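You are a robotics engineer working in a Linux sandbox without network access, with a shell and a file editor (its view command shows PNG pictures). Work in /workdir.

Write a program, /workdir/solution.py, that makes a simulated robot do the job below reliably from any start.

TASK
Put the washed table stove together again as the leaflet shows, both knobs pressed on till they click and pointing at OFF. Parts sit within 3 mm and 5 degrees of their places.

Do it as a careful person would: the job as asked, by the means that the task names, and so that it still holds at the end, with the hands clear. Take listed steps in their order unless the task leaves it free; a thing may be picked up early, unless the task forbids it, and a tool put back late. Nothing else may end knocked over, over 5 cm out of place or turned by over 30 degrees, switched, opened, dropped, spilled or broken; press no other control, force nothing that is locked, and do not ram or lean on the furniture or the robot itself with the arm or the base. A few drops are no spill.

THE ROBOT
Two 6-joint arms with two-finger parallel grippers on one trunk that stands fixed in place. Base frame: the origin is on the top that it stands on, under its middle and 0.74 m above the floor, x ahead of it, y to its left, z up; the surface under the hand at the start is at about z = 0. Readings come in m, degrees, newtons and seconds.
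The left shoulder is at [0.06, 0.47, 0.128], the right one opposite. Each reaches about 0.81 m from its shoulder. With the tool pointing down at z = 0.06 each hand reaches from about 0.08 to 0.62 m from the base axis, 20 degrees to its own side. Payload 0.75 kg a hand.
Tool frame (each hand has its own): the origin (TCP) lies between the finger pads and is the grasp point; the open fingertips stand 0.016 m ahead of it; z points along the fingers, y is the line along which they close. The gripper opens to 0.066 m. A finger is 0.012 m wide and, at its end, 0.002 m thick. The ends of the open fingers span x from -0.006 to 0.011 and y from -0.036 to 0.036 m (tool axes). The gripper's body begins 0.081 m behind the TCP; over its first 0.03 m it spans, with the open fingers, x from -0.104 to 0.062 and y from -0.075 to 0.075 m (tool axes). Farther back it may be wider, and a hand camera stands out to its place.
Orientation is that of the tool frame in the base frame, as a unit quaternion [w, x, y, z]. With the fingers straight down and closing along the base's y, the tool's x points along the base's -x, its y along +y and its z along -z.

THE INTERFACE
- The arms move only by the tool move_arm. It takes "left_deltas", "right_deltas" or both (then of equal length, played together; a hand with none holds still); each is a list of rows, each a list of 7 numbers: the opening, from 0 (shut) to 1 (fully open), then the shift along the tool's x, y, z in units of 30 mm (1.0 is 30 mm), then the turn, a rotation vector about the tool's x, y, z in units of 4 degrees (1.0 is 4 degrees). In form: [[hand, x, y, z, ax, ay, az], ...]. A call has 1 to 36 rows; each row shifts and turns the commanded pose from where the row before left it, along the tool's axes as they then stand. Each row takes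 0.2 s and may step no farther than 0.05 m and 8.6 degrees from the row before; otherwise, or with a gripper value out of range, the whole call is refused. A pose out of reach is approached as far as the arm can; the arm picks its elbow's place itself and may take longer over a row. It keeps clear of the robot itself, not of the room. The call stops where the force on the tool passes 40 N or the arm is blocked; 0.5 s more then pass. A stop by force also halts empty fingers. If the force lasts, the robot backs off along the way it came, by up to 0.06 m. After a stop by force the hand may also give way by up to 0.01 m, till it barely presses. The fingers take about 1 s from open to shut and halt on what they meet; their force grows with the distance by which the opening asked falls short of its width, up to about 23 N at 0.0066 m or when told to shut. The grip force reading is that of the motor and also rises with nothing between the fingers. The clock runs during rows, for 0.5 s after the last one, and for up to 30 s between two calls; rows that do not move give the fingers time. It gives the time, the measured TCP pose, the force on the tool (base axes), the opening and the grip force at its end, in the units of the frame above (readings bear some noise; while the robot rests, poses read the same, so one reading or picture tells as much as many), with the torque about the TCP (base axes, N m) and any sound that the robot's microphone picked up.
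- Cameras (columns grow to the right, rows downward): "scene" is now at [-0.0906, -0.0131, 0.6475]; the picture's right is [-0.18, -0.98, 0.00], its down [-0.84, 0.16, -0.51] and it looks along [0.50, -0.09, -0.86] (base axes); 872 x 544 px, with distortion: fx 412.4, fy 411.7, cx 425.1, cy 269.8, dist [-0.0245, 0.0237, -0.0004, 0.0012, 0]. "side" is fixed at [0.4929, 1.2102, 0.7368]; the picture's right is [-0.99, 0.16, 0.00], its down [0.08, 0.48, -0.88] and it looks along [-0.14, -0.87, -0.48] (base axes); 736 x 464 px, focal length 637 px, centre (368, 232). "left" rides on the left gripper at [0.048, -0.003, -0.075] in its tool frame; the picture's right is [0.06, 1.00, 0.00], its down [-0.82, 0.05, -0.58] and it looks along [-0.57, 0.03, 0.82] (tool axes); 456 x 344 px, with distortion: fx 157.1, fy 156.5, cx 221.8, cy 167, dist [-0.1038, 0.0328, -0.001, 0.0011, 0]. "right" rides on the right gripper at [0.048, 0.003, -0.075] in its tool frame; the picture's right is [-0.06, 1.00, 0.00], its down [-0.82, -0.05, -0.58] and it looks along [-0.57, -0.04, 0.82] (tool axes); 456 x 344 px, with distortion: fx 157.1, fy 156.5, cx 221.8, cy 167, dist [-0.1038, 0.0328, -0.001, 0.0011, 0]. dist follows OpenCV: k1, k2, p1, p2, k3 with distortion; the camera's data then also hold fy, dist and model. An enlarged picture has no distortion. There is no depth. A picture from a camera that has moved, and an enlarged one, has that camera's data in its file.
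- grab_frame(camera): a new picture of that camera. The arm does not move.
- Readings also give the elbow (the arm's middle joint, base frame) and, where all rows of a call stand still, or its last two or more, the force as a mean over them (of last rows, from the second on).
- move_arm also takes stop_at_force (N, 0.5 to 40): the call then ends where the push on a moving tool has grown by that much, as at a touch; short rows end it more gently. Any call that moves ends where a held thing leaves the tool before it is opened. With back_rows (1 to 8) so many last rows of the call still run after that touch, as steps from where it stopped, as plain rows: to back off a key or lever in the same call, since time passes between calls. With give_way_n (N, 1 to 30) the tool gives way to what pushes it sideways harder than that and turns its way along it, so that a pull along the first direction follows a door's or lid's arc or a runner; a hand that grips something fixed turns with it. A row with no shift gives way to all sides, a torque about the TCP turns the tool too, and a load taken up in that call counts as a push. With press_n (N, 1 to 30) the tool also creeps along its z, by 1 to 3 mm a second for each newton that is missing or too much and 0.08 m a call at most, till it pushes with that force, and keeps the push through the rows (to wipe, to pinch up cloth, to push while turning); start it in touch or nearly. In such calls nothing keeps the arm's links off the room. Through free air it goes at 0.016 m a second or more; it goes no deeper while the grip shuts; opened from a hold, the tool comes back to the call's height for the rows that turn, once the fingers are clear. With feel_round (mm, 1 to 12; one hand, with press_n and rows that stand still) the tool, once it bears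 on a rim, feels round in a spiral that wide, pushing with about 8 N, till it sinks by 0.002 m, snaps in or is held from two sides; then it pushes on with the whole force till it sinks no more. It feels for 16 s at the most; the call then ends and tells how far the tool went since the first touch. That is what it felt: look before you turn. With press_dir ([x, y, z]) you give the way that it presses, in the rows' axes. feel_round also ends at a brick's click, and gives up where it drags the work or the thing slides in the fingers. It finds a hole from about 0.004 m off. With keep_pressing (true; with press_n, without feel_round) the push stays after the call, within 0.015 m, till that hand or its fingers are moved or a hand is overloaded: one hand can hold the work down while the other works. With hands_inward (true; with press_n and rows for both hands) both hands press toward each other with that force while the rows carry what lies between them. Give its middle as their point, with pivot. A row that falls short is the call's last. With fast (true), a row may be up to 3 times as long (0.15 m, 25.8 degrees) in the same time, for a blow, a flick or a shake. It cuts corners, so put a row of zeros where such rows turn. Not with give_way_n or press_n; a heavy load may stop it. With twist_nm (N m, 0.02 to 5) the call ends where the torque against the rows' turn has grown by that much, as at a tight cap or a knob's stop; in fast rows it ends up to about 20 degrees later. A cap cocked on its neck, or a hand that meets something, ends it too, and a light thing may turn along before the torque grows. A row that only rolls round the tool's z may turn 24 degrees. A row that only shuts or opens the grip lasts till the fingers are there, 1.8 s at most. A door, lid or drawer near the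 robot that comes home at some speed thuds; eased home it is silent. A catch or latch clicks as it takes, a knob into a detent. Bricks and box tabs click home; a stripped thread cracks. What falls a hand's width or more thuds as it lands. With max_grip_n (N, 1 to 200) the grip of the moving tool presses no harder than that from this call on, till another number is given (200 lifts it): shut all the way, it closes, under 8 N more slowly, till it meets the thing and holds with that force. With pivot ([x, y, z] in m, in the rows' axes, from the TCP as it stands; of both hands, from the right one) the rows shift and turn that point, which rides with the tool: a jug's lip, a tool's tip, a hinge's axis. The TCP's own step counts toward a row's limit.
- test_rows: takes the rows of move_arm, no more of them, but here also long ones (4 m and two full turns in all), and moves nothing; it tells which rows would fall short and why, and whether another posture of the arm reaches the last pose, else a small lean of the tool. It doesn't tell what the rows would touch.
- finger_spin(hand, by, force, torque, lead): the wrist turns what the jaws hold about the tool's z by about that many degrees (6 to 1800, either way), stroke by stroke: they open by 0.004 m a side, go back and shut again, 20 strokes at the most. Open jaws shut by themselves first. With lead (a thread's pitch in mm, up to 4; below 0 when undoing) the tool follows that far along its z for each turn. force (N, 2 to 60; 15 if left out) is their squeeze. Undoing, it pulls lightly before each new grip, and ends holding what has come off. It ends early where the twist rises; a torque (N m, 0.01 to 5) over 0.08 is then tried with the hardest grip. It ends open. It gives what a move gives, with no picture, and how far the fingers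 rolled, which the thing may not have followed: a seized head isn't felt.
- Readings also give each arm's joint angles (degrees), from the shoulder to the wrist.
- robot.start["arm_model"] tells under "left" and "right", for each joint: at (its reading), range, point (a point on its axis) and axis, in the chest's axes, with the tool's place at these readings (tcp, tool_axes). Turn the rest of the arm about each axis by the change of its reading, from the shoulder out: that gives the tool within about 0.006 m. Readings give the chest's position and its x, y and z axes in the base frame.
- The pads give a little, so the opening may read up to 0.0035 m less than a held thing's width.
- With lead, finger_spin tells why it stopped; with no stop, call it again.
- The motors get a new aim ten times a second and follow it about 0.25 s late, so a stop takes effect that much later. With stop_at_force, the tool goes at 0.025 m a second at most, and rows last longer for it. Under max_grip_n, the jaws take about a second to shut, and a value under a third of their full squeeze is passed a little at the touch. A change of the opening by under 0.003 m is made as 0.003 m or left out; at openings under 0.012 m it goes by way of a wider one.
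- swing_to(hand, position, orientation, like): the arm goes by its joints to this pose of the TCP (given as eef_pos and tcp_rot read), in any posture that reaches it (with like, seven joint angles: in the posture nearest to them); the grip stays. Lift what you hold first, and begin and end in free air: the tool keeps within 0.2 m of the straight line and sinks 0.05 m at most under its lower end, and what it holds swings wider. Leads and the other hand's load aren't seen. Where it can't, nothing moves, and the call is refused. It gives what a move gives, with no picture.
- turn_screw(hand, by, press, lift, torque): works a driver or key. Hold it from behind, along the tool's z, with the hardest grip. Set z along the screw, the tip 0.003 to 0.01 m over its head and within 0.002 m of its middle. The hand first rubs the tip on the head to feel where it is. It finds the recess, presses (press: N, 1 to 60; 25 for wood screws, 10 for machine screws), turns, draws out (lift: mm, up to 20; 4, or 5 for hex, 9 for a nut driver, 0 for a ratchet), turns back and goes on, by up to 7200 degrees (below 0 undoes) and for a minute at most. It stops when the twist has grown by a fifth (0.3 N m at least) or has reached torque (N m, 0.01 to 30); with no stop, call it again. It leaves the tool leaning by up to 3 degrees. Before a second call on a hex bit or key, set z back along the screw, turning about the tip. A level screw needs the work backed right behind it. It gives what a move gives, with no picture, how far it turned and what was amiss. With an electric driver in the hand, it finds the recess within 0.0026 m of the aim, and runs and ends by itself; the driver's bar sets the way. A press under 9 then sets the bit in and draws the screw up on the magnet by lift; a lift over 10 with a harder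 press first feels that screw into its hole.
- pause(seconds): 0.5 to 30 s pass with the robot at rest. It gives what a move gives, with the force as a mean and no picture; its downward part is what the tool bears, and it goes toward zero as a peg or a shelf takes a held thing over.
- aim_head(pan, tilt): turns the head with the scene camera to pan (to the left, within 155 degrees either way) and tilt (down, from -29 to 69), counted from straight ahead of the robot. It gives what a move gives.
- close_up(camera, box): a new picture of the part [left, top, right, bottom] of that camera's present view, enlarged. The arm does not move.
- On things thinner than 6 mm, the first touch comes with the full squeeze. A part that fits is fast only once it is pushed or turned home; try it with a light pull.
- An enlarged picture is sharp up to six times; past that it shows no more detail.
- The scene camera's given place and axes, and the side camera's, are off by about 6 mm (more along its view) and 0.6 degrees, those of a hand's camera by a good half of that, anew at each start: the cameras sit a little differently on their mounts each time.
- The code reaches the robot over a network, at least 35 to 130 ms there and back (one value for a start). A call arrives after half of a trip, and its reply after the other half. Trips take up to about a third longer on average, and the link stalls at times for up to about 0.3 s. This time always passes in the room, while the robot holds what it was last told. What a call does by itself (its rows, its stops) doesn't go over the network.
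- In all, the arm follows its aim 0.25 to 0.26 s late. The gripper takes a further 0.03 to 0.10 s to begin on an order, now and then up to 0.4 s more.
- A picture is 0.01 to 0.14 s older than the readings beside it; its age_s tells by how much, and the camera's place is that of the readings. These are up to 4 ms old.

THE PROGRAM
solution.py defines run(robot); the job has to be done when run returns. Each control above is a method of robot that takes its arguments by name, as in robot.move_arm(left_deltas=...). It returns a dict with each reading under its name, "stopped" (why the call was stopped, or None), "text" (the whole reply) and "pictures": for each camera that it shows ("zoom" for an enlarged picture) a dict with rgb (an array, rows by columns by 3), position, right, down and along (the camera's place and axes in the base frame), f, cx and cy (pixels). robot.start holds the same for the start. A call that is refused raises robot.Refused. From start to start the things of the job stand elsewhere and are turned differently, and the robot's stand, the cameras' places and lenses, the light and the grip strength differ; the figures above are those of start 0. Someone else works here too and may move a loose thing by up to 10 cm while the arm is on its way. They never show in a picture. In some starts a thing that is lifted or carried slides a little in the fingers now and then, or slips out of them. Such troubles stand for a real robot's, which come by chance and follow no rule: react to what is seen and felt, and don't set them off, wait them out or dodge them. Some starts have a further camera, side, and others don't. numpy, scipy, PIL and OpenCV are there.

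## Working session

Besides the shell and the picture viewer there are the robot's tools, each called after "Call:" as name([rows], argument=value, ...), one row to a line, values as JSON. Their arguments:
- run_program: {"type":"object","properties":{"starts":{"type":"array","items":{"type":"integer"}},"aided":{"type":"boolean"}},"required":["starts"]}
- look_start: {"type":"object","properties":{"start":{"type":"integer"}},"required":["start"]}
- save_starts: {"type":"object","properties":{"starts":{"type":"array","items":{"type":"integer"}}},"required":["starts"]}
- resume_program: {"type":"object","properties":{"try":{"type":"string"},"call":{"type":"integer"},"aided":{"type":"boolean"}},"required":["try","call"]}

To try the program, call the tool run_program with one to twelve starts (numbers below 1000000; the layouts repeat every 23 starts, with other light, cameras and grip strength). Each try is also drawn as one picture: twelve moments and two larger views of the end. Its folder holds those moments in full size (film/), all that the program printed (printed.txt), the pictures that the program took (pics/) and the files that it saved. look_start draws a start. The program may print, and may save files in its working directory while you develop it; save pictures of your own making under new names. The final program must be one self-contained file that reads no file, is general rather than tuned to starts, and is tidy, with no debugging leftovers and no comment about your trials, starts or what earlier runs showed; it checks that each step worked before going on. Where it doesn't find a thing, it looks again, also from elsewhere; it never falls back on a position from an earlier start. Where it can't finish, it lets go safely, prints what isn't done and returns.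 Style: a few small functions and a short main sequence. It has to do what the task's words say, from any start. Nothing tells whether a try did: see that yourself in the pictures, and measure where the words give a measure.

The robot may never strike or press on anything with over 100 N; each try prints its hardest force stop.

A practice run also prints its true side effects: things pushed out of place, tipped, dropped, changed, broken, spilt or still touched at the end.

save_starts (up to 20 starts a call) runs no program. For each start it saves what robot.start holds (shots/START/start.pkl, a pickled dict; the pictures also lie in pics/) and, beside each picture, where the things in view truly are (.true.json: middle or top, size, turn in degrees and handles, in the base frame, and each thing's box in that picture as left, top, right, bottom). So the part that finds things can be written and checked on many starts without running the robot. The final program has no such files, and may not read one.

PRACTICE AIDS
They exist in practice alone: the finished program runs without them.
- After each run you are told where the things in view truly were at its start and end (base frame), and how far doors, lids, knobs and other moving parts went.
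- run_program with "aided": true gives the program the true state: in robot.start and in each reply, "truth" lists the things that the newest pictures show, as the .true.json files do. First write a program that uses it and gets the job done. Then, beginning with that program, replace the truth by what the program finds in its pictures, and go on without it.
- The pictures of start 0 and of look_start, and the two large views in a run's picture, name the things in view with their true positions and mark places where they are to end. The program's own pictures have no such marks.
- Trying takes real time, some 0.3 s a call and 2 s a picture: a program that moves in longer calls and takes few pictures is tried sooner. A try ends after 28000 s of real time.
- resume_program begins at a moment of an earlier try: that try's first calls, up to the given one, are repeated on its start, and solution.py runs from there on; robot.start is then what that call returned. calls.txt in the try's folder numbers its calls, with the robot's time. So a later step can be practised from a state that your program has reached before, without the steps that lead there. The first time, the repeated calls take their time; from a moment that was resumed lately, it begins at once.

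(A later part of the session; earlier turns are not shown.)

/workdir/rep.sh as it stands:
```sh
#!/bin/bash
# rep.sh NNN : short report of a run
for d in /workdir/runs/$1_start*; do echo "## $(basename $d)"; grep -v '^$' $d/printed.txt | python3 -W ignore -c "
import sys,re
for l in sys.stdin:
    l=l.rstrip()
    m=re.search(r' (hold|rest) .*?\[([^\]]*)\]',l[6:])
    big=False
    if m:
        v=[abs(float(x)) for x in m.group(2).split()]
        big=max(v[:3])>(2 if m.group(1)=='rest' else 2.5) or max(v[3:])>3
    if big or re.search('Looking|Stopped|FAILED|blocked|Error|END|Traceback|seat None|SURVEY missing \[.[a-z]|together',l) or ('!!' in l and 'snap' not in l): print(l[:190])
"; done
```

Call:
run_program(starts=[58,59,60,61,62,63,64,65,69,70,71,72], aided=true)

```text
start 58: the program ran to its end; ended at 812 s after 491 calls; force stops 0; side effects: none; picture: runs/020_start58/film.png
truly, at the start (base frame, m): table stove middle [0.297, -0.045, 0.04], turned 175.0 degrees; drip dish middle [0.253, 0.238, 0.007], turned -104.0 degrees; large burner crown middle [0.203, 0.421, 0.011], turned 136.0 degrees; large flame cap middle [0.548, 0.38, 0.005], turned 62.0 degrees; pan stand middle [0.446, 0.221, 0.025], turned 98.0 degrees; knob bezel middle [0.491, 0.463, 0.004], turned -180.0 degrees; drip dish middle [0.225, -0.347, 0.007], turned -87.0 degrees; small burner crown middle [0.299, -0.47, 0.011], turned 3.0 degrees; small flame cap middle [0.108, -0.318, 0.005], turned 30.0 degrees; pan stand middle [0.435, -0.378, 0.025], turned -79.0 degrees; knob bezel middle [0.611, -0.29, 0.004], turned -28.0 degrees; stove knob middle [0.326, 0.378, 0.014], turned -89.0 degrees; stove knob middle [0.419, -0.501, 0.014], turned 128.0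 degrees; leaflet middle [0.651, -0.026, 0.133], turned -90.0 degrees
truly, at the end (base frame, m): table stove middle [0.297, -0.045, 0.04], turned 175.0 degrees; drip dish middle [0.388, -0.082, 0.067], turned -23.0 degrees; large burner crown middle [0.388, -0.082, 0.081], turned -73.0 degrees; large flame cap middle [0.389, -0.082, 0.092], turned 21.0 degrees; pan stand middle [0.203, -0.066, 0.085], turned -5.0 degrees; knob bezel middle [0.399, 0.044, 0.064], turned 55.0 degrees; drip dish middle [0.201, -0.065, 0.067], turned -92.0 degrees; small burner crown middle [0.202, -0.065, 0.081], turned 73.0 degrees; small flame cap middle [0.203, -0.065, 0.092], turned 10.0 degrees; pan stand middle [0.387, -0.081, 0.085], turned -5.0 degrees; knob bezel middle [0.214, 0.063, 0.064], turned 11.0 degrees; stove knob middle [0.399, 0.045, 0.083], turned 175.0 degrees; stove knob middle [0.214, 0.062, 0.083], turned 175.0 degrees; thumb nut middle [0.299, 0.515, 0.009], turned -90.0 degrees; thumb nut middle [0.239, 0.515, 0.009], turned -90.0 degrees; lamp lens middle [0.469, 0.555, 0.038], turned -90.0 degrees

start 59: the program ran to its end; ended at 951 s after 579 calls; force stops 0; side effects: none; picture: runs/020_start59/film.png
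truly, at the start (base frame, m): table stove middle [0.34, -0.045, 0.04], turned -88.0 degrees; drip dish middle [0.263, 0.233, 0.007], turned 92.0 degrees; large burner crown middle [0.306, 0.415, 0.011], turned 149.0 degrees; large flame cap middle [0.491, 0.431, 0.005], turned 31.0 degrees; pan stand middle [0.419, 0.239, 0.025], turned -90.0 degrees; knob bezel middle [0.082, 0.301, 0.004], turned 15.0 degrees; drip dish middle [0.176, -0.326, 0.007], turned 83.0 degrees; small burner crown middle [0.326, -0.374, 0.011], turned 178.0 degrees; small flame cap middle [0.214, -0.516, 0.005], turned 171.0 degrees; pan stand middle [0.44, -0.342, 0.025], turned -96.0 degrees; knob bezel middle [0.424, -0.593, 0.004], turned -145.0 degrees; stove knob middle [0.579, 0.313, 0.014], turned 173.0 degrees; stove knob middle [0.576, -0.323, 0.014], turned -20.0 degrees; leaflet middle [0.61, 0.008, 0.133], turned -91.0 degrees
truly, at the end (base frame, m): table stove middle [0.34, -0.045, 0.04], turned -88.0 degrees; drip dish middle [0.367, 0.049, 0.067], turned 141.0 degrees; large burner crown middle [0.366, 0.049, 0.081], turned 105.0 degrees; large flame cap middle [0.366, 0.048, 0.092], turned -10.0 degrees; pan stand middle [0.367, 0.05, 0.085], turned -178.0 degrees; knob bezel middle [0.239, 0.045, 0.064], turned 39.0 degrees; drip dish middle [0.373, -0.136, 0.067], turned 100.0 degrees; small burner crown middle [0.372, -0.137, 0.081], turned -135.0 degrees; small flame cap middle [0.372, -0.136, 0.092], turned -114.0 degrees; pan stand middle [0.373, -0.136, 0.085], turned -88.0 degrees; knob bezel middle [0.245, -0.14, 0.064], turned -85.0 degrees; stove knob middle [0.238, 0.045, 0.083], turned -89.0 degrees; stove knob middle [0.244, -0.141, 0.083], turned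 -88.0 degrees; thumb nut middle [0.299, 0.515, 0.009], turned -90.0 degrees; thumb nut middle [0.239, 0.515, 0.009], turned -90.0 degrees; lamp lens middle [0.469, 0.555, 0.038], turned -90.0 degrees

start 60: the program ran to its end; ended at 1457 s after 1000 calls; force stops 0; side effects: none; picture: runs/020_start60/film.png
truly, at the start (base frame, m): table stove middle [0.286, -0.171, 0.04], turned 171.0 degrees; drip dish middle [0.248, 0.126, 0.007], turned -125.0 degrees; large burner crown middle [0.353, 0.265, 0.011], turned -96.0 degrees; large flame cap middle [0.484, 0.284, 0.005], turned -99.0 degrees; pan stand middle [0.458, 0.144, 0.025], turned -91.0 degrees; knob bezel middle [0.224, 0.281, 0.004], turned -160.0 degrees; drip dish middle [0.18, -0.614, 0.007], turned -53.0 degrees; small burner crown middle [0.245, -0.446, 0.011], turned -148.0 degrees; small flame cap middle [0.574, -0.487, 0.005], turned -150.0 degrees; pan stand middle [0.375, -0.537, 0.025], turned 102.0 degrees; knob bezel middle [0.413, -0.662, 0.004], turned 86.0 degrees; stove knob middle [0.659, 0.099, 0.014], turned -129.0 degrees; stove knob middle [0.5, -0.71, 0.014], turned -53.0 degrees; lamp lens middle [0.469, 0.405, 0.038], turned -90.0 degrees; carbon cartridge middle [0.484, 0.545, 0.02], turned -90.0 degrees; fan guard middle [0.304, 0.51, 0.011], turned -90.0 degrees
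truly, at the end (base frame, m): table stove middle [0.286, -0.171, 0.04], turned 171.0 degrees; drip dish middle [0.189, -0.184, 0.067], turned -12.0 degrees; large burner crown middle [0.374, -0.214, 0.081], turned 164.0 degrees; large flame cap middle [0.484, 0.284, 0.005], turned -99.0 degrees; pan stand middle [0.458, 0.144, 0.025], turned -91.0 degrees; knob bezel middle [0.224, 0.281, 0.004], turned -160.0 degrees; drip dish middle [0.373, -0.215, 0.067], turned 25.0 degrees; small burner crown middle [0.253, -0.527, 0.011], turned -149.0 degrees; small flame cap middle [0.574, -0.487, 0.005], turned -150.0 degrees; pan stand middle [0.375, -0.537, 0.025], turned 102.0 degrees; knob bezel middle [0.413, -0.662, 0.004], turned 86.0 degrees; stove knob middle [0.659, 0.099, 0.014], turned -129.0 degrees; stove knob middle [0.5, -0.71, 0.014], turned -53.0 degrees; thumb nut middle [0.299, 0.365, 0.009], turned -90.0 degrees; lamp lens middle [0.469, 0.405, 0.038], turned -90.0 degrees; thumb nut middle [0.239, 0.365, 0.009], turned -90.0 degrees

start 61: the program ran to its end; ended at 791 s after 489 calls; force stops 0; side effects: none; picture: runs/020_start61/film.png
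truly, at the start (base frame, m): table stove middle [0.302, -0.054, 0.04], turned -90.0 degrees; drip dish middle [0.033, 0.175, 0.007], turned 43.0 degrees; large burner crown middle [0.235, 0.404, 0.011], turned 85.0 degrees; large flame cap middle [0.459, 0.443, 0.005], turned 72.0 degrees; pan stand middle [0.4, 0.232, 0.025], turned -87.0 degrees; knob bezel middle [0.245, 0.192, 0.004], turned -106.0 degrees; drip dish middle [0.179, -0.339, 0.007], turned -120.0 degrees; small burner crown middle [0.254, -0.528, 0.011], turned -162.0 degrees; small flame cap middle [0.379, -0.557, 0.005], turned 142.0 degrees; pan stand middle [0.376, -0.356, 0.025], turned -93.0 degrees; knob bezel middle [0.495, -0.515, 0.004], turned 13.0 degrees; stove knob middle [0.478, 0.349, 0.014], turned -49.0 degrees; stove knob middle [0.624, -0.309, 0.014], turned -48.0 degrees; leaflet middle [0.607, -0.037, 0.133], turned -91.0 degrees
truly, at the end (base frame, m): table stove middle [0.302, -0.054, 0.04], turned -90.0 degrees; drip dish middle [0.332, 0.039, 0.067], turned 136.0 degrees; large burner crown middle [0.331, 0.039, 0.081], turned 114.0 degrees; large flame cap middle [0.332, 0.038, 0.092], turned 11.0 degrees; pan stand middle [0.331, 0.038, 0.085], turned 180.0 degrees; knob bezel middle [0.204, 0.039, 0.064], turned -120.0 degrees; drip dish middle [0.331, -0.146, 0.067], turned -26.0 degrees; small burner crown middle [0.331, -0.146, 0.081], turned -117.0 degrees; small flame cap middle [0.331, -0.146, 0.092], turned 141.0 degrees; pan stand middle [0.331, -0.146, 0.085], turned 0.0 degrees; knob bezel middle [0.203, -0.146, 0.064], turned 28.0 degrees; stove knob middle [0.203, 0.04, 0.083], turned -90.0 degrees; stove knob middle [0.203, -0.146, 0.083], turned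 -89.0 degrees; lamp lens middle [0.419, 0.555, 0.038], turned -90.0 degrees; thumb nut middle [0.249, 0.515, 0.009], turned -90.0 degrees; thumb nut middle [0.189, 0.515, 0.009], turned -90.0 degrees

start 62: the program ran to its end; ended at 848 s after 494 calls; force stops 0; side effects: none; picture: runs/020_start62/film.png
truly, at the start (base frame, m): table stove middle [0.362, -0.1, 0.04], turned -90.0 degrees; drip dish middle [0.27, 0.192, 0.007], turned -176.0 degrees; large burner crown middle [0.09, 0.306, 0.011], turned 37.0 degrees; large flame cap middle [0.347, 0.337, 0.005], turned 130.0 degrees; pan stand middle [0.43, 0.197, 0.025], turned -88.0 degrees; knob bezel middle [0.629, 0.338, 0.004], turned -167.0 degrees; drip dish middle [0.252, -0.372, 0.007], turned -85.0 degrees; small burner crown middle [0.143, -0.338, 0.011], turned 89.0 degrees; small flame cap middle [0.18, -0.592, 0.005], turned 135.0 degrees; pan stand middle [0.432, -0.408, 0.025], turned -76.0 degrees; knob bezel middle [0.612, -0.41, 0.004], turned 61.0 degrees; stove knob middle [0.476, 0.334, 0.014], turned -76.0 degrees; stove knob middle [0.619, -0.532, 0.014], turned -76.0 degrees; lamp lens middle [0.469, 0.505, 0.038], turned -90.0 degrees; thumb nut middle [0.299, 0.465, 0.009], turned -90.0 degrees; thumb nut middle [0.239, 0.465, 0.009], turned -90.0 degrees
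truly, at the end (base frame, m): table stove middle [0.362, -0.1, 0.04], turned -90.0 degrees; drip dish middle [0.39, -0.006, 0.067], turned 113.0 degrees; large burner crown middle [0.391, -0.008, 0.081], turned -158.0 degrees; large flame cap middle [0.392, -0.008, 0.092], turned 99.0 degrees; pan stand middle [0.39, -0.007, 0.085], turned 180.0 degrees; knob bezel middle [0.264, -0.006, 0.064], turned 178.0 degrees; drip dish middle [0.39, -0.193, 0.067], turned -67.0 degrees; small burner crown middle [0.391, -0.193, 0.081], turned 74.0 degrees; small flame cap middle [0.391, -0.193, 0.092], turned -166.0 degrees; pan stand middle [0.392, -0.194, 0.085], turned -90.0 degrees; knob bezel middle [0.263, -0.193, 0.064], turned 107.0 degrees; stove knob middle [0.263, -0.007, 0.083], turned -90.0 degrees; stove knob middle [0.263, -0.193, 0.083], turned -89.0 degrees; thumb nut middle [0.299, 0.465, 0.009], turned -90.0 degrees; thumb nut middle [0.239, 0.465, 0.009], turned -90.0 degrees; lamp lens middle [0.469, 0.505, 0.038], turned -90.0 degrees

start 63: the program ran to its end; ended at 801 s after 500 calls; force stops 0; side effects: none; picture: runs/020_start63/film.png
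truly, at the start (base frame, m): table stove middle [0.301, -0.047, 0.04], turned -90.0 degrees; drip dish middle [0.237, 0.252, 0.007], turned -89.0 degrees; large burner crown middle [0.393, 0.402, 0.011], turned 11.0 degrees; large flame cap middle [0.192, 0.384, 0.005], turned 117.0 degrees; pan stand middle [0.386, 0.267, 0.025], turned -93.0 degrees; knob bezel middle [0.102, 0.205, 0.004], turned 153.0 degrees; drip dish middle [0.227, -0.326, 0.007], turned -92.0 degrees; small burner crown middle [0.121, -0.315, 0.011], turned -76.0 degrees; small flame cap middle [0.517, -0.488, 0.005], turned -171.0 degrees; pan stand middle [0.392, -0.373, 0.025], turned -89.0 degrees; knob bezel middle [0.324, -0.52, 0.004], turned 151.0 degrees; stove knob middle [0.498, 0.398, 0.014], turned -164.0 degrees; stove knob middle [0.532, -0.332, 0.014], turned -152.0 degrees; lamp lens middle [0.419, 0.555, 0.038], turned -90.0 degrees; thumb nut middle [0.249, 0.515, 0.009], turned -90.0 degrees; thumb nut middle [0.189, 0.515, 0.009], turned -90.0 degrees
truly, at the end (base frame, m): table stove middle [0.301, -0.047, 0.04], turned -90.0 degrees; drip dish middle [0.33, 0.046, 0.067], turned -43.0 degrees; large burner crown middle [0.329, 0.045, 0.081], turned -4.0 degrees; large flame cap middle [0.33, 0.045, 0.092], turned 177.0 degrees; pan stand middle [0.331, 0.046, 0.085], turned -180.0 degrees; knob bezel middle [0.202, 0.045, 0.064], turned -163.0 degrees; drip dish middle [0.33, -0.139, 0.067], turned -63.0 degrees; small burner crown middle [0.331, -0.14, 0.081], turned -121.0 degrees; small flame cap middle [0.331, -0.14, 0.092], turned -125.0 degrees; pan stand middle [0.33, -0.139, 0.085], turned 0.0 degrees; knob bezel middle [0.202, -0.14, 0.064], turned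 166.0 degrees; stove knob middle [0.201, 0.045, 0.083], turned -90.0 degrees; stove knob middle [0.202, -0.141, 0.083], turned -91.0 degrees; lamp lens middle [0.419, 0.555, 0.038], turned -90.0 degrees; thumb nut middle [0.249, 0.515, 0.009], turned -90.0 degrees; thumb nut middle [0.189, 0.515, 0.009], turned -90.0 degrees

start 64: the program ran to its end; ended at 826 s after 498 calls; force stops 0; side effects: none; picture: runs/020_start64/film.png
truly, at the start (base frame, m): table stove middle [0.385, -0.091, 0.04], turned -88.0 degrees; drip dish middle [0.166, 0.221, 0.007], turned -85.0 degrees; large burner crown middle [0.348, 0.403, 0.011], turned -86.0 degrees; large flame cap middle [0.31, 0.196, 0.005], turned 174.0 degrees; pan stand middle [0.461, 0.189, 0.025], turned 0.0 degrees; knob bezel middle [0.584, 0.357, 0.004], turned -128.0 degrees; drip dish middle [0.118, -0.269, 0.007], turned 133.0 degrees; small burner crown middle [0.386, -0.538, 0.011], turned -61.0 degrees; small flame cap middle [0.633, -0.55, 0.005], turned -124.0 degrees; pan stand middle [0.437, -0.413, 0.025], turned -89.0 degrees; knob bezel middle [0.29, -0.463, 0.004], turned 168.0 degrees; stove knob middle [0.475, 0.321, 0.014], turned 47.0 degrees; stove knob middle [0.632, -0.468, 0.014], turned -133.0 degrees; lamp lens middle [0.469, 0.505, 0.038], turned -90.0 degrees; thumb nut middle [0.299, 0.465, 0.009], turned -90.0 degrees; thumb nut middle [0.239, 0.465, 0.009], turned -90.0 degrees
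truly, at the end (base frame, m): table stove middle [0.385, -0.091, 0.04], turned -88.0 degrees; drip dish middle [0.41, 0.003, 0.067], turned 170.0 degrees; large burner crown middle [0.41, 0.002, 0.081], turned -129.0 degrees; large flame cap middle [0.41, 0.003, 0.092], turned 161.0 degrees; pan stand middle [0.411, 0.002, 0.085], turned -88.0 degrees; knob bezel middle [0.283, -0.002, 0.064], turned -127.0 degrees; drip dish middle [0.417, -0.182, 0.067], turned -133.0 degrees; small burner crown middle [0.417, -0.182, 0.081], turned 1.0 degrees; small flame cap middle [0.417, -0.182, 0.092], turned -77.0 degrees; pan stand middle [0.417, -0.183, 0.085], turned -88.0 degrees; knob bezel middle [0.289, -0.187, 0.064], turned -176.0 degrees; stove knob middle [0.283, -0.001, 0.083], turned -88.0 degrees; stove knob middle [0.289, -0.187, 0.083], turned -88.0 degrees; thumb nut middle [0.299, 0.465, 0.009], turned -90.0 degrees; thumb nut middle [0.239, 0.465, 0.009], turned -90.0 degrees; lamp lens middle [0.469, 0.505, 0.038], turned -90.0 degrees

start 65: the program ran to its end; ended at 968 s after 605 calls; force stops 12, the hardest at 62 N; side effects: th stand large is still touched; th cap small is still touched; picture: runs/020_start65/film.png
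truly, at the start (base frame, m): table stove middle [0.28, 0.047, 0.04], turned 7.0 degrees; drip dish middle [0.257, 0.307, 0.007], turned -66.0 degrees; large burner crown middle [0.313, 0.449, 0.011], turned -51.0 degrees; large flame cap middle [0.448, 0.514, 0.005], turned -107.0 degrees; pan stand middle [0.434, 0.3, 0.025], turned -90.0 degrees; knob bezel middle [0.584, 0.373, 0.004], turned -159.0 degrees; drip dish middle [0.297, -0.226, 0.007], turned 139.0 degrees; small burner crown middle [0.361, -0.366, 0.011], turned -167.0 degrees; small flame cap middle [0.125, -0.344, 0.005], turned 147.0 degrees; pan stand middle [0.522, -0.317, 0.025], turned -4.0 degrees; knob bezel middle [0.209, -0.385, 0.004], turned 57.0 degrees; stove knob middle [0.404, 0.412, 0.014], turned 46.0 degrees; stove knob middle [0.537, -0.449, 0.014], turned -178.0 degrees; leaflet middle [0.645, 0.082, 0.133], turned -94.0 degrees
truly, at the end (base frame, m): table stove middle [0.28, 0.047, 0.04], turned 7.0 degrees; drip dish middle [0.184, 0.064, 0.067], turned -42.0 degrees; large burner crown middle [0.183, 0.064, 0.081], turned -115.0 degrees; large flame cap middle [0.184, 0.065, 0.092], turned -114.0 degrees; pan stand middle [0.146, 0.229, 0.053], turned 167.0 degrees; knob bezel middle [0.584, 0.373, 0.004], turned -159.0 degrees; drip dish middle [0.369, 0.089, 0.067], turned 48.0 degrees; small burner crown middle [0.199, 0.209, 0.011], turned -168.0 degrees; small flame cap middle [0.133, 0.233, 0.088], turned -113.0 degrees; pan stand middle [0.183, 0.063, 0.085], turned 97.0 degrees; knob bezel middle [0.209, -0.385, 0.004], turned 57.0 degrees; stove knob middle [0.404, 0.412, 0.014], turned 46.0 degrees; stove knob middle [0.537, -0.449, 0.014], turned -178.0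 degrees; thumb nut middle [0.239, 0.565, 0.009], turned -90.0 degrees; thumb nut middle [0.299, 0.565, 0.009], turned -90.0 degrees

start 69: the program ran to its end; ended at 978 s after 527 calls; force stops 0; side effects: none; picture: runs/020_start69/film.png
truly, at the start (base frame, m): table stove middle [0.265, -0.057, 0.04], turned -178.0 degrees; drip dish middle [0.188, 0.198, 0.007], turned 62.0 degrees; large burner crown middle [0.131, 0.33, 0.011], turned 66.0 degrees; large flame cap middle [0.36, 0.395, 0.005], turned 48.0 degrees; pan stand middle [0.384, 0.191, 0.025], turned 179.0 degrees; knob bezel middle [0.61, 0.339, 0.004], turned 116.0 degrees; drip dish middle [0.163, -0.324, 0.007], turned 29.0 degrees; small burner crown middle [0.168, -0.562, 0.011], turned -59.0 degrees; small flame cap middle [0.557, -0.406, 0.005], turned 155.0 degrees; pan stand middle [0.405, -0.405, 0.025], turned -116.0 degrees; knob bezel middle [0.422, -0.555, 0.004], turned 28.0 degrees; stove knob middle [0.563, 0.209, 0.014], turned 26.0 degrees; stove knob middle [0.493, -0.623, 0.014], turned 168.0 degrees; lamp lens middle [0.469, 0.505, 0.038], turned -90.0 degrees; thumb nut middle [0.299, 0.465, 0.009], turned -90.0 degrees; thumb nut middle [0.239, 0.465, 0.009], turned -90.0 degrees
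truly, at the end (base frame, m): table stove middle [0.265, -0.057, 0.04], turned -178.0 degrees; drip dish middle [0.36, -0.083, 0.067], turned -172.0 degrees; large burner crown middle [0.36, -0.082, 0.081], turned -81.0 degrees; large flame cap middle [0.36, -0.083, 0.092], turned 155.0 degrees; pan stand middle [0.173, -0.089, 0.085], turned 92.0 degrees; knob bezel middle [0.355, 0.045, 0.064], turned 74.0 degrees; drip dish middle [0.173, -0.09, 0.067], turned 110.0 degrees; small burner crown middle [0.174, -0.088, 0.081], turned 33.0 degrees; small flame cap middle [0.174, -0.088, 0.092], turned -127.0 degrees; pan stand middle [0.36, -0.082, 0.085], turned 2.0 degrees; knob bezel middle [0.169, 0.038, 0.064], turned 122.0 degrees; stove knob middle [0.169, 0.039, 0.083], turned -178.0 degrees; stove knob middle [0.355, 0.045, 0.083], turned -178.0 degrees; thumb nut middle [0.299, 0.465, 0.009], turned -90.0 degrees; thumb nut middle [0.239, 0.465, 0.009], turned -90.0 degrees; lamp lens middle [0.469, 0.505, 0.038], turned -90.0 degrees

start 70: the program ran to its end; ended at 919 s after 576 calls; force stops 0; side effects: none; picture: runs/020_start70/film.png
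truly, at the start (base frame, m): table stove middle [0.358, 0.01, 0.04], turned -90.0 degrees; drip dish middle [0.247, 0.325, 0.007], turned -2.0 degrees; large burner crown middle [0.275, 0.473, 0.011], turned -52.0 degrees; large flame cap middle [0.579, 0.278, 0.005], turned 117.0 degrees; pan stand middle [0.434, 0.3, 0.025], turned -90.0 degrees; knob bezel middle [0.403, 0.42, 0.004], turned 49.0 degrees; drip dish middle [0.111, -0.214, 0.007], turned -21.0 degrees; small burner crown middle [0.558, -0.367, 0.011], turned 11.0 degrees; small flame cap middle [0.427, -0.464, 0.005], turned 18.0 degrees; pan stand middle [0.428, -0.271, 0.025], turned -87.0 degrees; knob bezel middle [0.279, -0.355, 0.004], turned 93.0 degrees; stove knob middle [0.685, 0.302, 0.014], turned -6.0 degrees; stove knob middle [0.624, -0.336, 0.014], turned 147.0 degrees; leaflet middle [0.621, -0.02, 0.133], turned -89.0 degrees
truly, at the end (base frame, m): table stove middle [0.358, 0.01, 0.04], turned -90.0 degrees; drip dish middle [0.386, 0.103, 0.067], turned 93.0 degrees; large burner crown middle [0.387, 0.104, 0.081], turned -22.0 degrees; large flame cap middle [0.387, 0.103, 0.092], turned -3.0 degrees; pan stand middle [0.388, 0.103, 0.085], turned -180.0 degrees; knob bezel middle [0.259, 0.103, 0.064], turned 34.0 degrees; drip dish middle [0.387, -0.083, 0.067], turned 98.0 degrees; small burner crown middle [0.388, -0.083, 0.081], turned 41.0 degrees; small flame cap middle [0.387, -0.083, 0.092], turned 60.0 degrees; pan stand middle [0.387, -0.082, 0.085], turned 0.0 degrees; knob bezel middle [0.26, -0.083, 0.064], turned 79.0 degrees; stove knob middle [0.259, 0.103, 0.083], turned -90.0 degrees; stove knob middle [0.259, -0.083, 0.083], turned -90.0 degrees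; thumb nut middle [0.299, 0.565, 0.009], turned -90.0 degrees; thumb nut middle [0.239, 0.565, 0.009], turned -90.0 degrees; lamp lens middle [0.469, 0.605, 0.038], turned -90.0 degrees

start 71: the program ran to its end; ended at 992 s after 605 calls; force stops 0; side effects: none; picture: runs/020_start71/film.png
truly, at the start (base frame, m): table stove middle [0.308, -0.048, 0.04], turned -91.0 degrees; drip dish middle [-0.005, 0.147, 0.007], turned -40.0 degrees; large burner crown middle [0.203, 0.411, 0.011], turned 138.0 degrees; large flame cap middle [0.396, 0.41, 0.005], turned -176.0 degrees; pan stand middle [0.381, 0.261, 0.025], turned -95.0 degrees; knob bezel middle [0.183, 0.266, 0.004], turned -114.0 degrees; drip dish middle [0.174, -0.328, 0.007], turned 94.0 degrees; small burner crown middle [0.482, -0.427, 0.011], turned -6.0 degrees; small flame cap middle [0.33, -0.527, 0.005], turned -68.0 degrees; pan stand middle [0.367, -0.335, 0.025], turned -176.0 degrees; knob bezel middle [0.548, -0.273, 0.004], turned 173.0 degrees; stove knob middle [0.534, 0.308, 0.014], turned 78.0 degrees; stove knob middle [0.552, -0.444, 0.014], turned -11.0 degrees; leaflet middle [0.59, -0.003, 0.133], turned -93.0 degrees
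truly, at the end (base frame, m): table stove middle [0.308, -0.048, 0.04], turned -91.0 degrees; drip dish middle [0.338, 0.044, 0.067], turned 70.0 degrees; large burner crown middle [0.338, 0.045, 0.081], turned 17.0 degrees; large flame cap middle [0.338, 0.045, 0.092], turned 65.0 degrees; pan stand middle [0.338, 0.045, 0.085], turned 180.0 degrees; knob bezel middle [0.211, 0.047, 0.064], turned -85.0 degrees; drip dish middle [0.336, -0.14, 0.067], turned 63.0 degrees; small burner crown middle [0.336, -0.141, 0.081], turned 37.0 degrees; small flame cap middle [0.336, -0.141, 0.092], turned -36.0 degrees; pan stand middle [0.335, -0.14, 0.085], turned -91.0 degrees; knob bezel middle [0.208, -0.139, 0.064], turned -62.0 degrees; stove knob middle [0.21, 0.047, 0.083], turned -90.0 degrees; stove knob middle [0.207, -0.139, 0.083], turned -91.0 degrees; lamp lens middle [0.419, 0.555, 0.038], turned -90.0 degrees; thumb nut middle [0.249, 0.515, 0.009], turned -90.0 degrees; thumb nut middle [0.189, 0.515, 0.009], turned -90.0 degrees

start 72: the program ran to its end; ended at 986 s after 612 calls; force stops 0; side effects: none; picture: runs/020_start72/film.png
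truly, at the start (base frame, m): table stove middle [0.315, 0.01, 0.04], turned -87.0 degrees; drip dish middle [0.249, 0.32, 0.007], turned -100.0 degrees; large burner crown middle [0.487, 0.516, 0.011], turned -110.0 degrees; large flame cap middle [0.202, 0.449, 0.005], turned -124.0 degrees; pan stand middle [0.441, 0.298, 0.025], turned -87.0 degrees; knob bezel middle [0.313, 0.444, 0.004], turned -68.0 degrees; drip dish middle [0.161, -0.284, 0.007], turned -163.0 degrees; small burner crown middle [0.291, -0.387, 0.011], turned 13.0 degrees; small flame cap middle [0.37, -0.515, 0.005], turned -23.0 degrees; pan stand middle [0.439, -0.297, 0.025], turned -74.0 degrees; knob bezel middle [0.273, -0.487, 0.004], turned -39.0 degrees; stove knob middle [0.59, 0.349, 0.014], turned 80.0 degrees; stove knob middle [0.462, -0.47, 0.014], turned -164.0 degrees; lamp lens middle [0.469, 0.605, 0.038], turned -90.0 degrees; thumb nut middle [0.299, 0.565, 0.009], turned -90.0 degrees; fan guard middle [0.304, 0.71, 0.011], turned -90.0 degrees
truly, at the end (base frame, m): table stove middle [0.315, 0.01, 0.04], turned -87.0 degrees; drip dish middle [0.349, -0.08, 0.067], turned -22.0 degrees; large burner crown middle [0.339, 0.106, 0.081], turned -107.0 degrees; large flame cap middle [0.338, 0.105, 0.092], turned 132.0 degrees; pan stand middle [0.339, 0.104, 0.085], turned -177.0 degrees; knob bezel middle [0.211, 0.098, 0.064], turned -100.0 degrees; drip dish middle [0.339, 0.104, 0.067], turned -39.0 degrees; small burner crown middle [0.349, -0.08, 0.081], turned -43.0 degrees; small flame cap middle [0.349, -0.081, 0.092], turned -94.0 degrees; pan stand middle [0.349, -0.081, 0.085], turned 3.0 degrees; knob bezel middle [0.222, -0.088, 0.064], turned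 -37.0 degrees; stove knob middle [0.211, 0.098, 0.083], turned -87.0 degrees; stove knob middle [0.221, -0.088, 0.083], turned -87.0 degrees; thumb nut middle [0.299, 0.565, 0.009], turned -90.0 degrees; thumb nut middle [0.239, 0.565, 0.009], turned -90.0 degrees; lamp lens middle [0.469, 0.605, 0.038], turned -90.0 degrees
```

```bash
cd /workdir; ./rep.sh 020 | cut -c1-170 | awk '/^##/{n=0} {n++; if(n<=16) print}'
```

```text
## 020_start58
[139]   hold drip dish 0.87*/0.87/0.87/0.23/0.88/0.87/0.82 [ 3.9  0.8  0.0  0.9 -0.0  0.0] at [ 250  242   39] err [ 0.8  0.3  0.6] tilt 1.2/1
[489]   rest stove knob 0.56/0.67*/0.67 [-1.0 -2.4 -2.4 -0.0 -0.1  0.1] at [ 215   65   68] err [ 0.6  2.6 -0.9] tilt 0.4/0 yaw 0.5
The stove is put together.
[491] END real 1418 cpu 132
## 020_start59
[262]   hold large flame cap 0.78/0.83*/0.83/0.62/0.83/0.83/0.50 [-0.1  0.0  5.1  0.1 -0.0  0.0] at [ 363   51  130] err [-0.2 -0.7  0.4] tilt 0.2/1
[354]   blocked pan stand [ 0.3 -0.2  2.8]
[358]   blocked pan stand [-0.9 -1.0  3.0]
[362]   blocked pan stand [ 1.3 -0.6  2.6]
[366]   blocked pan stand [ 0.1  0.1  2.8]
[370]   blocked pan stand [-0.8 -0.5  2.6]
[374]   blocked pan stand [ 1.0  0.3  2.6]
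[448]   blocked knob bezel [ 1.4  0.4  8.3]
[455]   blocked knob bezel [ 1.7  0.7  8.3]
[462]   blocked knob bezel [ 0.9  1.9  8.4]
[498]   blocked stove knob [  0.1   0.7  10.4]
[502]   blocked stove knob [-1.0  0.9 10.6]
[506]   blocked stove knob [-0.0  0.7 10.2]
[542]   blocked stove knob [-0.3  0.4 14.1]
[545]   blocked stove knob [  1.5   0.2  13.9]
## 020_start60
[197] ==== large burner crown left cost 7.0 grasp 0 seat None from [352.0 264.0  -0.0] cpu 2.8
[253]   approach small burner crown 0.00/0.00 [ 0.0 -0.0  0.0 -0.0  0.0 -0.0] at [ 239 -445    0] err [  3.3  74.6   0.2] tilt 0.0/0 FAILED
Looking again: the small burner crown is not where it was.
[350] !! [] stopped in row 7 (right hand): the held thing left the tool; the commanded pose is now the measured one
Looking again: the right arm was held up (stopped in row 7 (right hand): the held thing left the tool; the commanded pose is now the measured one).
[438]   approach small burner crown 0.00/0.00 [ 0.0  0.0  0.0  0.0  0.0  0.0] at [ 363 -212   60] err [ 109.6  315.0   60.2] tilt 0.0/0 FAILED
Looking again: the small burner crown is not where it was.
Looking again: the fingers missed the small burner crown.
[620]   approach small burner crown 0.00/0.00 [ 0.0  0.0  0.0 -0.0  0.0  0.0] at [ 363 -212   60] err [ 109.7  315.0   60.1] tilt 0.0/0 FAILED
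Looking again: the small burner crown is not where it was.
[708]   approach small burner crown 0.00/0.00 [-0.0  0.0  0.0 -0.0  0.0  0.0] at [ 363 -212   60] err [ 109.7  314.9   60.0] tilt 0.0/0 FAILED
Looking again: the small burner crown is not where it was.
[796]   approach small burner crown 0.00/0.00 [ 0.0  0.0  0.0  0.0 -0.0  0.0] at [ 363 -212   60] err [ 109.8  314.9   60.0] tilt 0.0/0 FAILED
Looking again: the small burner crown is not where it was.
Looking again: the fingers missed the small burner crown.
## 020_start61
[139]   hold drip dish 0.64*/0.64/0.64/0.42/0.64/0.66/0.20 [-2.9  0.7 -0.1  1.1  0.4 -0.1] at [ 182 -339   39] err [ 0.1 -1.7 -0.1] tilt 1.6/1
[170]   hold drip dish 0.85*/0.84/0.84/0.41/0.83/0.86/0.29 [-3.8  0.8 -0.2  0.6  0.4 -0.1] at [  32  172   40] err [-1.2  0.6  0.6] tilt 0.9/1
The stove is put together.
[489] END real 1329 cpu 126
## 020_start62
[143]   hold drip dish 0.82*/0.83/0.82/0.20/0.80/0.82/0.30 [ 2.9 -0.7 -0.4 -0.7 -0.3 -0.1] at [ 248 -373   38] err [-2.2 -0.9 -0.1] tilt 1.3/1
[174]   hold drip dish 0.82*/0.82/0.82/0.19/0.82/0.82/0.80 [ 3.1 -0.6  0.0 -1.0 -0.3 -0.1] at [ 268  193   38] err [ 0.1 -0.7  1.4] tilt 1.3/1
The stove is put together.
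[494] END real 1365 cpu 138
## 020_start63
The stove is put together.
[500] END real 1312 cpu 129
## 020_start64
[298]   blocked small flame cap [ 2.5  1.7  3.6]
[302]   blocked small flame cap [ 1.8  2.1  3.4]
The stove is put together.
[498] END real 1380 cpu 138
## 020_start65
[141]   hold drip dish 0.86*/0.86/0.86/0.30/0.86/0.86/0.28 [ 3.8 -0.6 -0.8 -0.6 -0.1 -0.0] at [ 297 -229   40] err [-0.1  0.6  1.8] tilt 0.9/1
[226]   approach small burner crown 0.00/0.00 [ 0.0  0.0  0.0 -0.0  0.0 -0.0] at [ 361 -363    2] err [-35.2  70.6   2.0] tilt 0.5/0 FAILED
Looking again: the small burner crown is not where it was.
[389]   blocked small flame cap [ 1.2 -0.3  6.0]
[393]   blocked small flame cap [ 3.6  2.5  4.2]
[397]   blocked small flame cap [ 0.4  2.2  3.7]
[401]   blocked small flame cap [ 1.9  0.5  4.0]
[405]   blocked small flame cap [ 0.7  1.1  2.9]
[413]   rest small flame cap 0.94*/0.94/0.93 [ 2.1 -0.1 -0.3 -0.1  0.1 -0.0] at [ 367   86   87] err [ 0.6 -1.7  0.4] tilt 0.1/0
[425] !! [] stopped in row 6 (left hand): the held thing left the tool; the commanded pose is now the measured one
Looking again: the left arm was held up (stopped in row 6 (left hand): the held thing left the tool; the commanded pose is now the measured one).
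[557]   hold knob bezel 0.20/0.21/0.19/0.18/0.19/0.25/0.23 [-0.0  0.0  0.0  0.0 -0.0  0.0] at [ 370   88   94] err [-213.8 -285.3   94.4] tilt 1.0/0 FAILED
Looking again: the knob bezel is not in the fingers as it was.
[561] !! [] stopped in row 9 (left hand): the force on the tool passed its limit at 40 N (the readings are from after the stop); the commanded pose is now the measured on
Looking again: the left arm was held up (stopped in row 9 (left hand): the force on the tool passed its limit at 40 N (the readings are from after the stop); the commande
## 020_start69
[143]   hold drip dish 0.75*/0.75/0.75/0.75/0.74/0.75/0.22 [-3.2  0.8 -0.2  1.3  0.4 -0.2] at [ 165 -325   39] err [-1.3  1.2  0.2] tilt 1.6/1
[174]   hold drip dish 0.83*/0.84/0.83/0.33/0.83/0.82/0.32 [-2.8  0.5 -0.1  0.7  0.3 -0.1] at [ 186  196   38] err [ 0.4  0.3  2.0] tilt 1.2/1
[471] ==== stove knob right cost 10.1 grasp 13 seat None from [ 494.0 -622.0   -0.0] cpu 6.7
The stove is put together.
[527] END real 1538 cpu 177
## 020_start70
[143]   hold drip dish 0.86*/0.86/0.86/0.36/0.88/0.86/0.21 [-4.3  0.7 -0.5  0.7  0.0 -0.0] at [ 248  320   38] err [-0.2 -0.5 -0.0] tilt 1.0/1
Looking again: the left arm has no free way.
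[558]   hold stove knob 0.50/0.58/0.75*/0.75/0.75/0.76/0.28 [ 1.5  0.0  2.0  0.1 -3.6 -0.0] at [ 257  127  118] err [-1.1 -0.5 -0.2] tilt 3.3/3 yaw -0.0
The stove is put together.
[576] END real 1542 cpu 168
## 020_start71
[170]   hold drip dish 0.86*/0.86/0.86/0.42/0.86/0.85/0.23 [-4.3  0.8 -0.1  0.6  0.2 -0.1] at [ -4 143  38] err [ 1.5 -0.4  1.0] tilt 0.6/1
[253]   approach large flame cap 0.04/0.05 [-0.0 -0.0  0.0  0.0  0.0  0.0] at [ 396  407    0] err [66.9  7.9 -0.1] tilt 0.5/0 FAILED
Looking again: the large flame cap is not where it was.
[499]   blocked knob bezel [ 0.4  0.6  6.6]
[506]   blocked knob bezel [-0.3  0.7  6.4]
[514]   blocked knob bezel [ 0.5 -1.0  4.1]
[550]   blocked stove knob [ 0.2  0.1  9.6]
[554]   blocked stove knob [  1.2   1.0  10.4]
[558]   blocked stove knob [  0.1   1.0  10.7]
The stove is put together.
[605] END real 1693 cpu 175
## 020_start72
[318]   hold pan stand 0.59/0.75/0.81*/0.49/0.47/0.81/0.81 [-0.4 -0.0  0.7 -0.0  3.4  0.1] at [350 -81 109] err [ 0.6  0.8  1.0] tilt 3.9/4 yaw 0.1
[385]   blocked knob bezel [ 2.2 -2.1  7.7]
[393]   blocked knob bezel [-0.3 -0.7  5.2]
[401]   blocked knob bezel [ 0.4 -0.9  3.0]
[408]   blocked knob bezel [ 1.9 -0.5  6.9]
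[476]   blocked stove knob [  0.7   0.0  10.3]
[480]   blocked stove knob [  0.7   0.5  11.0]
[484]   blocked stove knob [-0.2  1.1 11.0]
[488]   blocked stove knob [ 0.9 -0.0 11.1]
[492]   blocked stove knob [  0.8   0.9  11.0]
Looking again: the stove is not where it was.
The stove is put together.
[612] END real 1654 cpu 146
```

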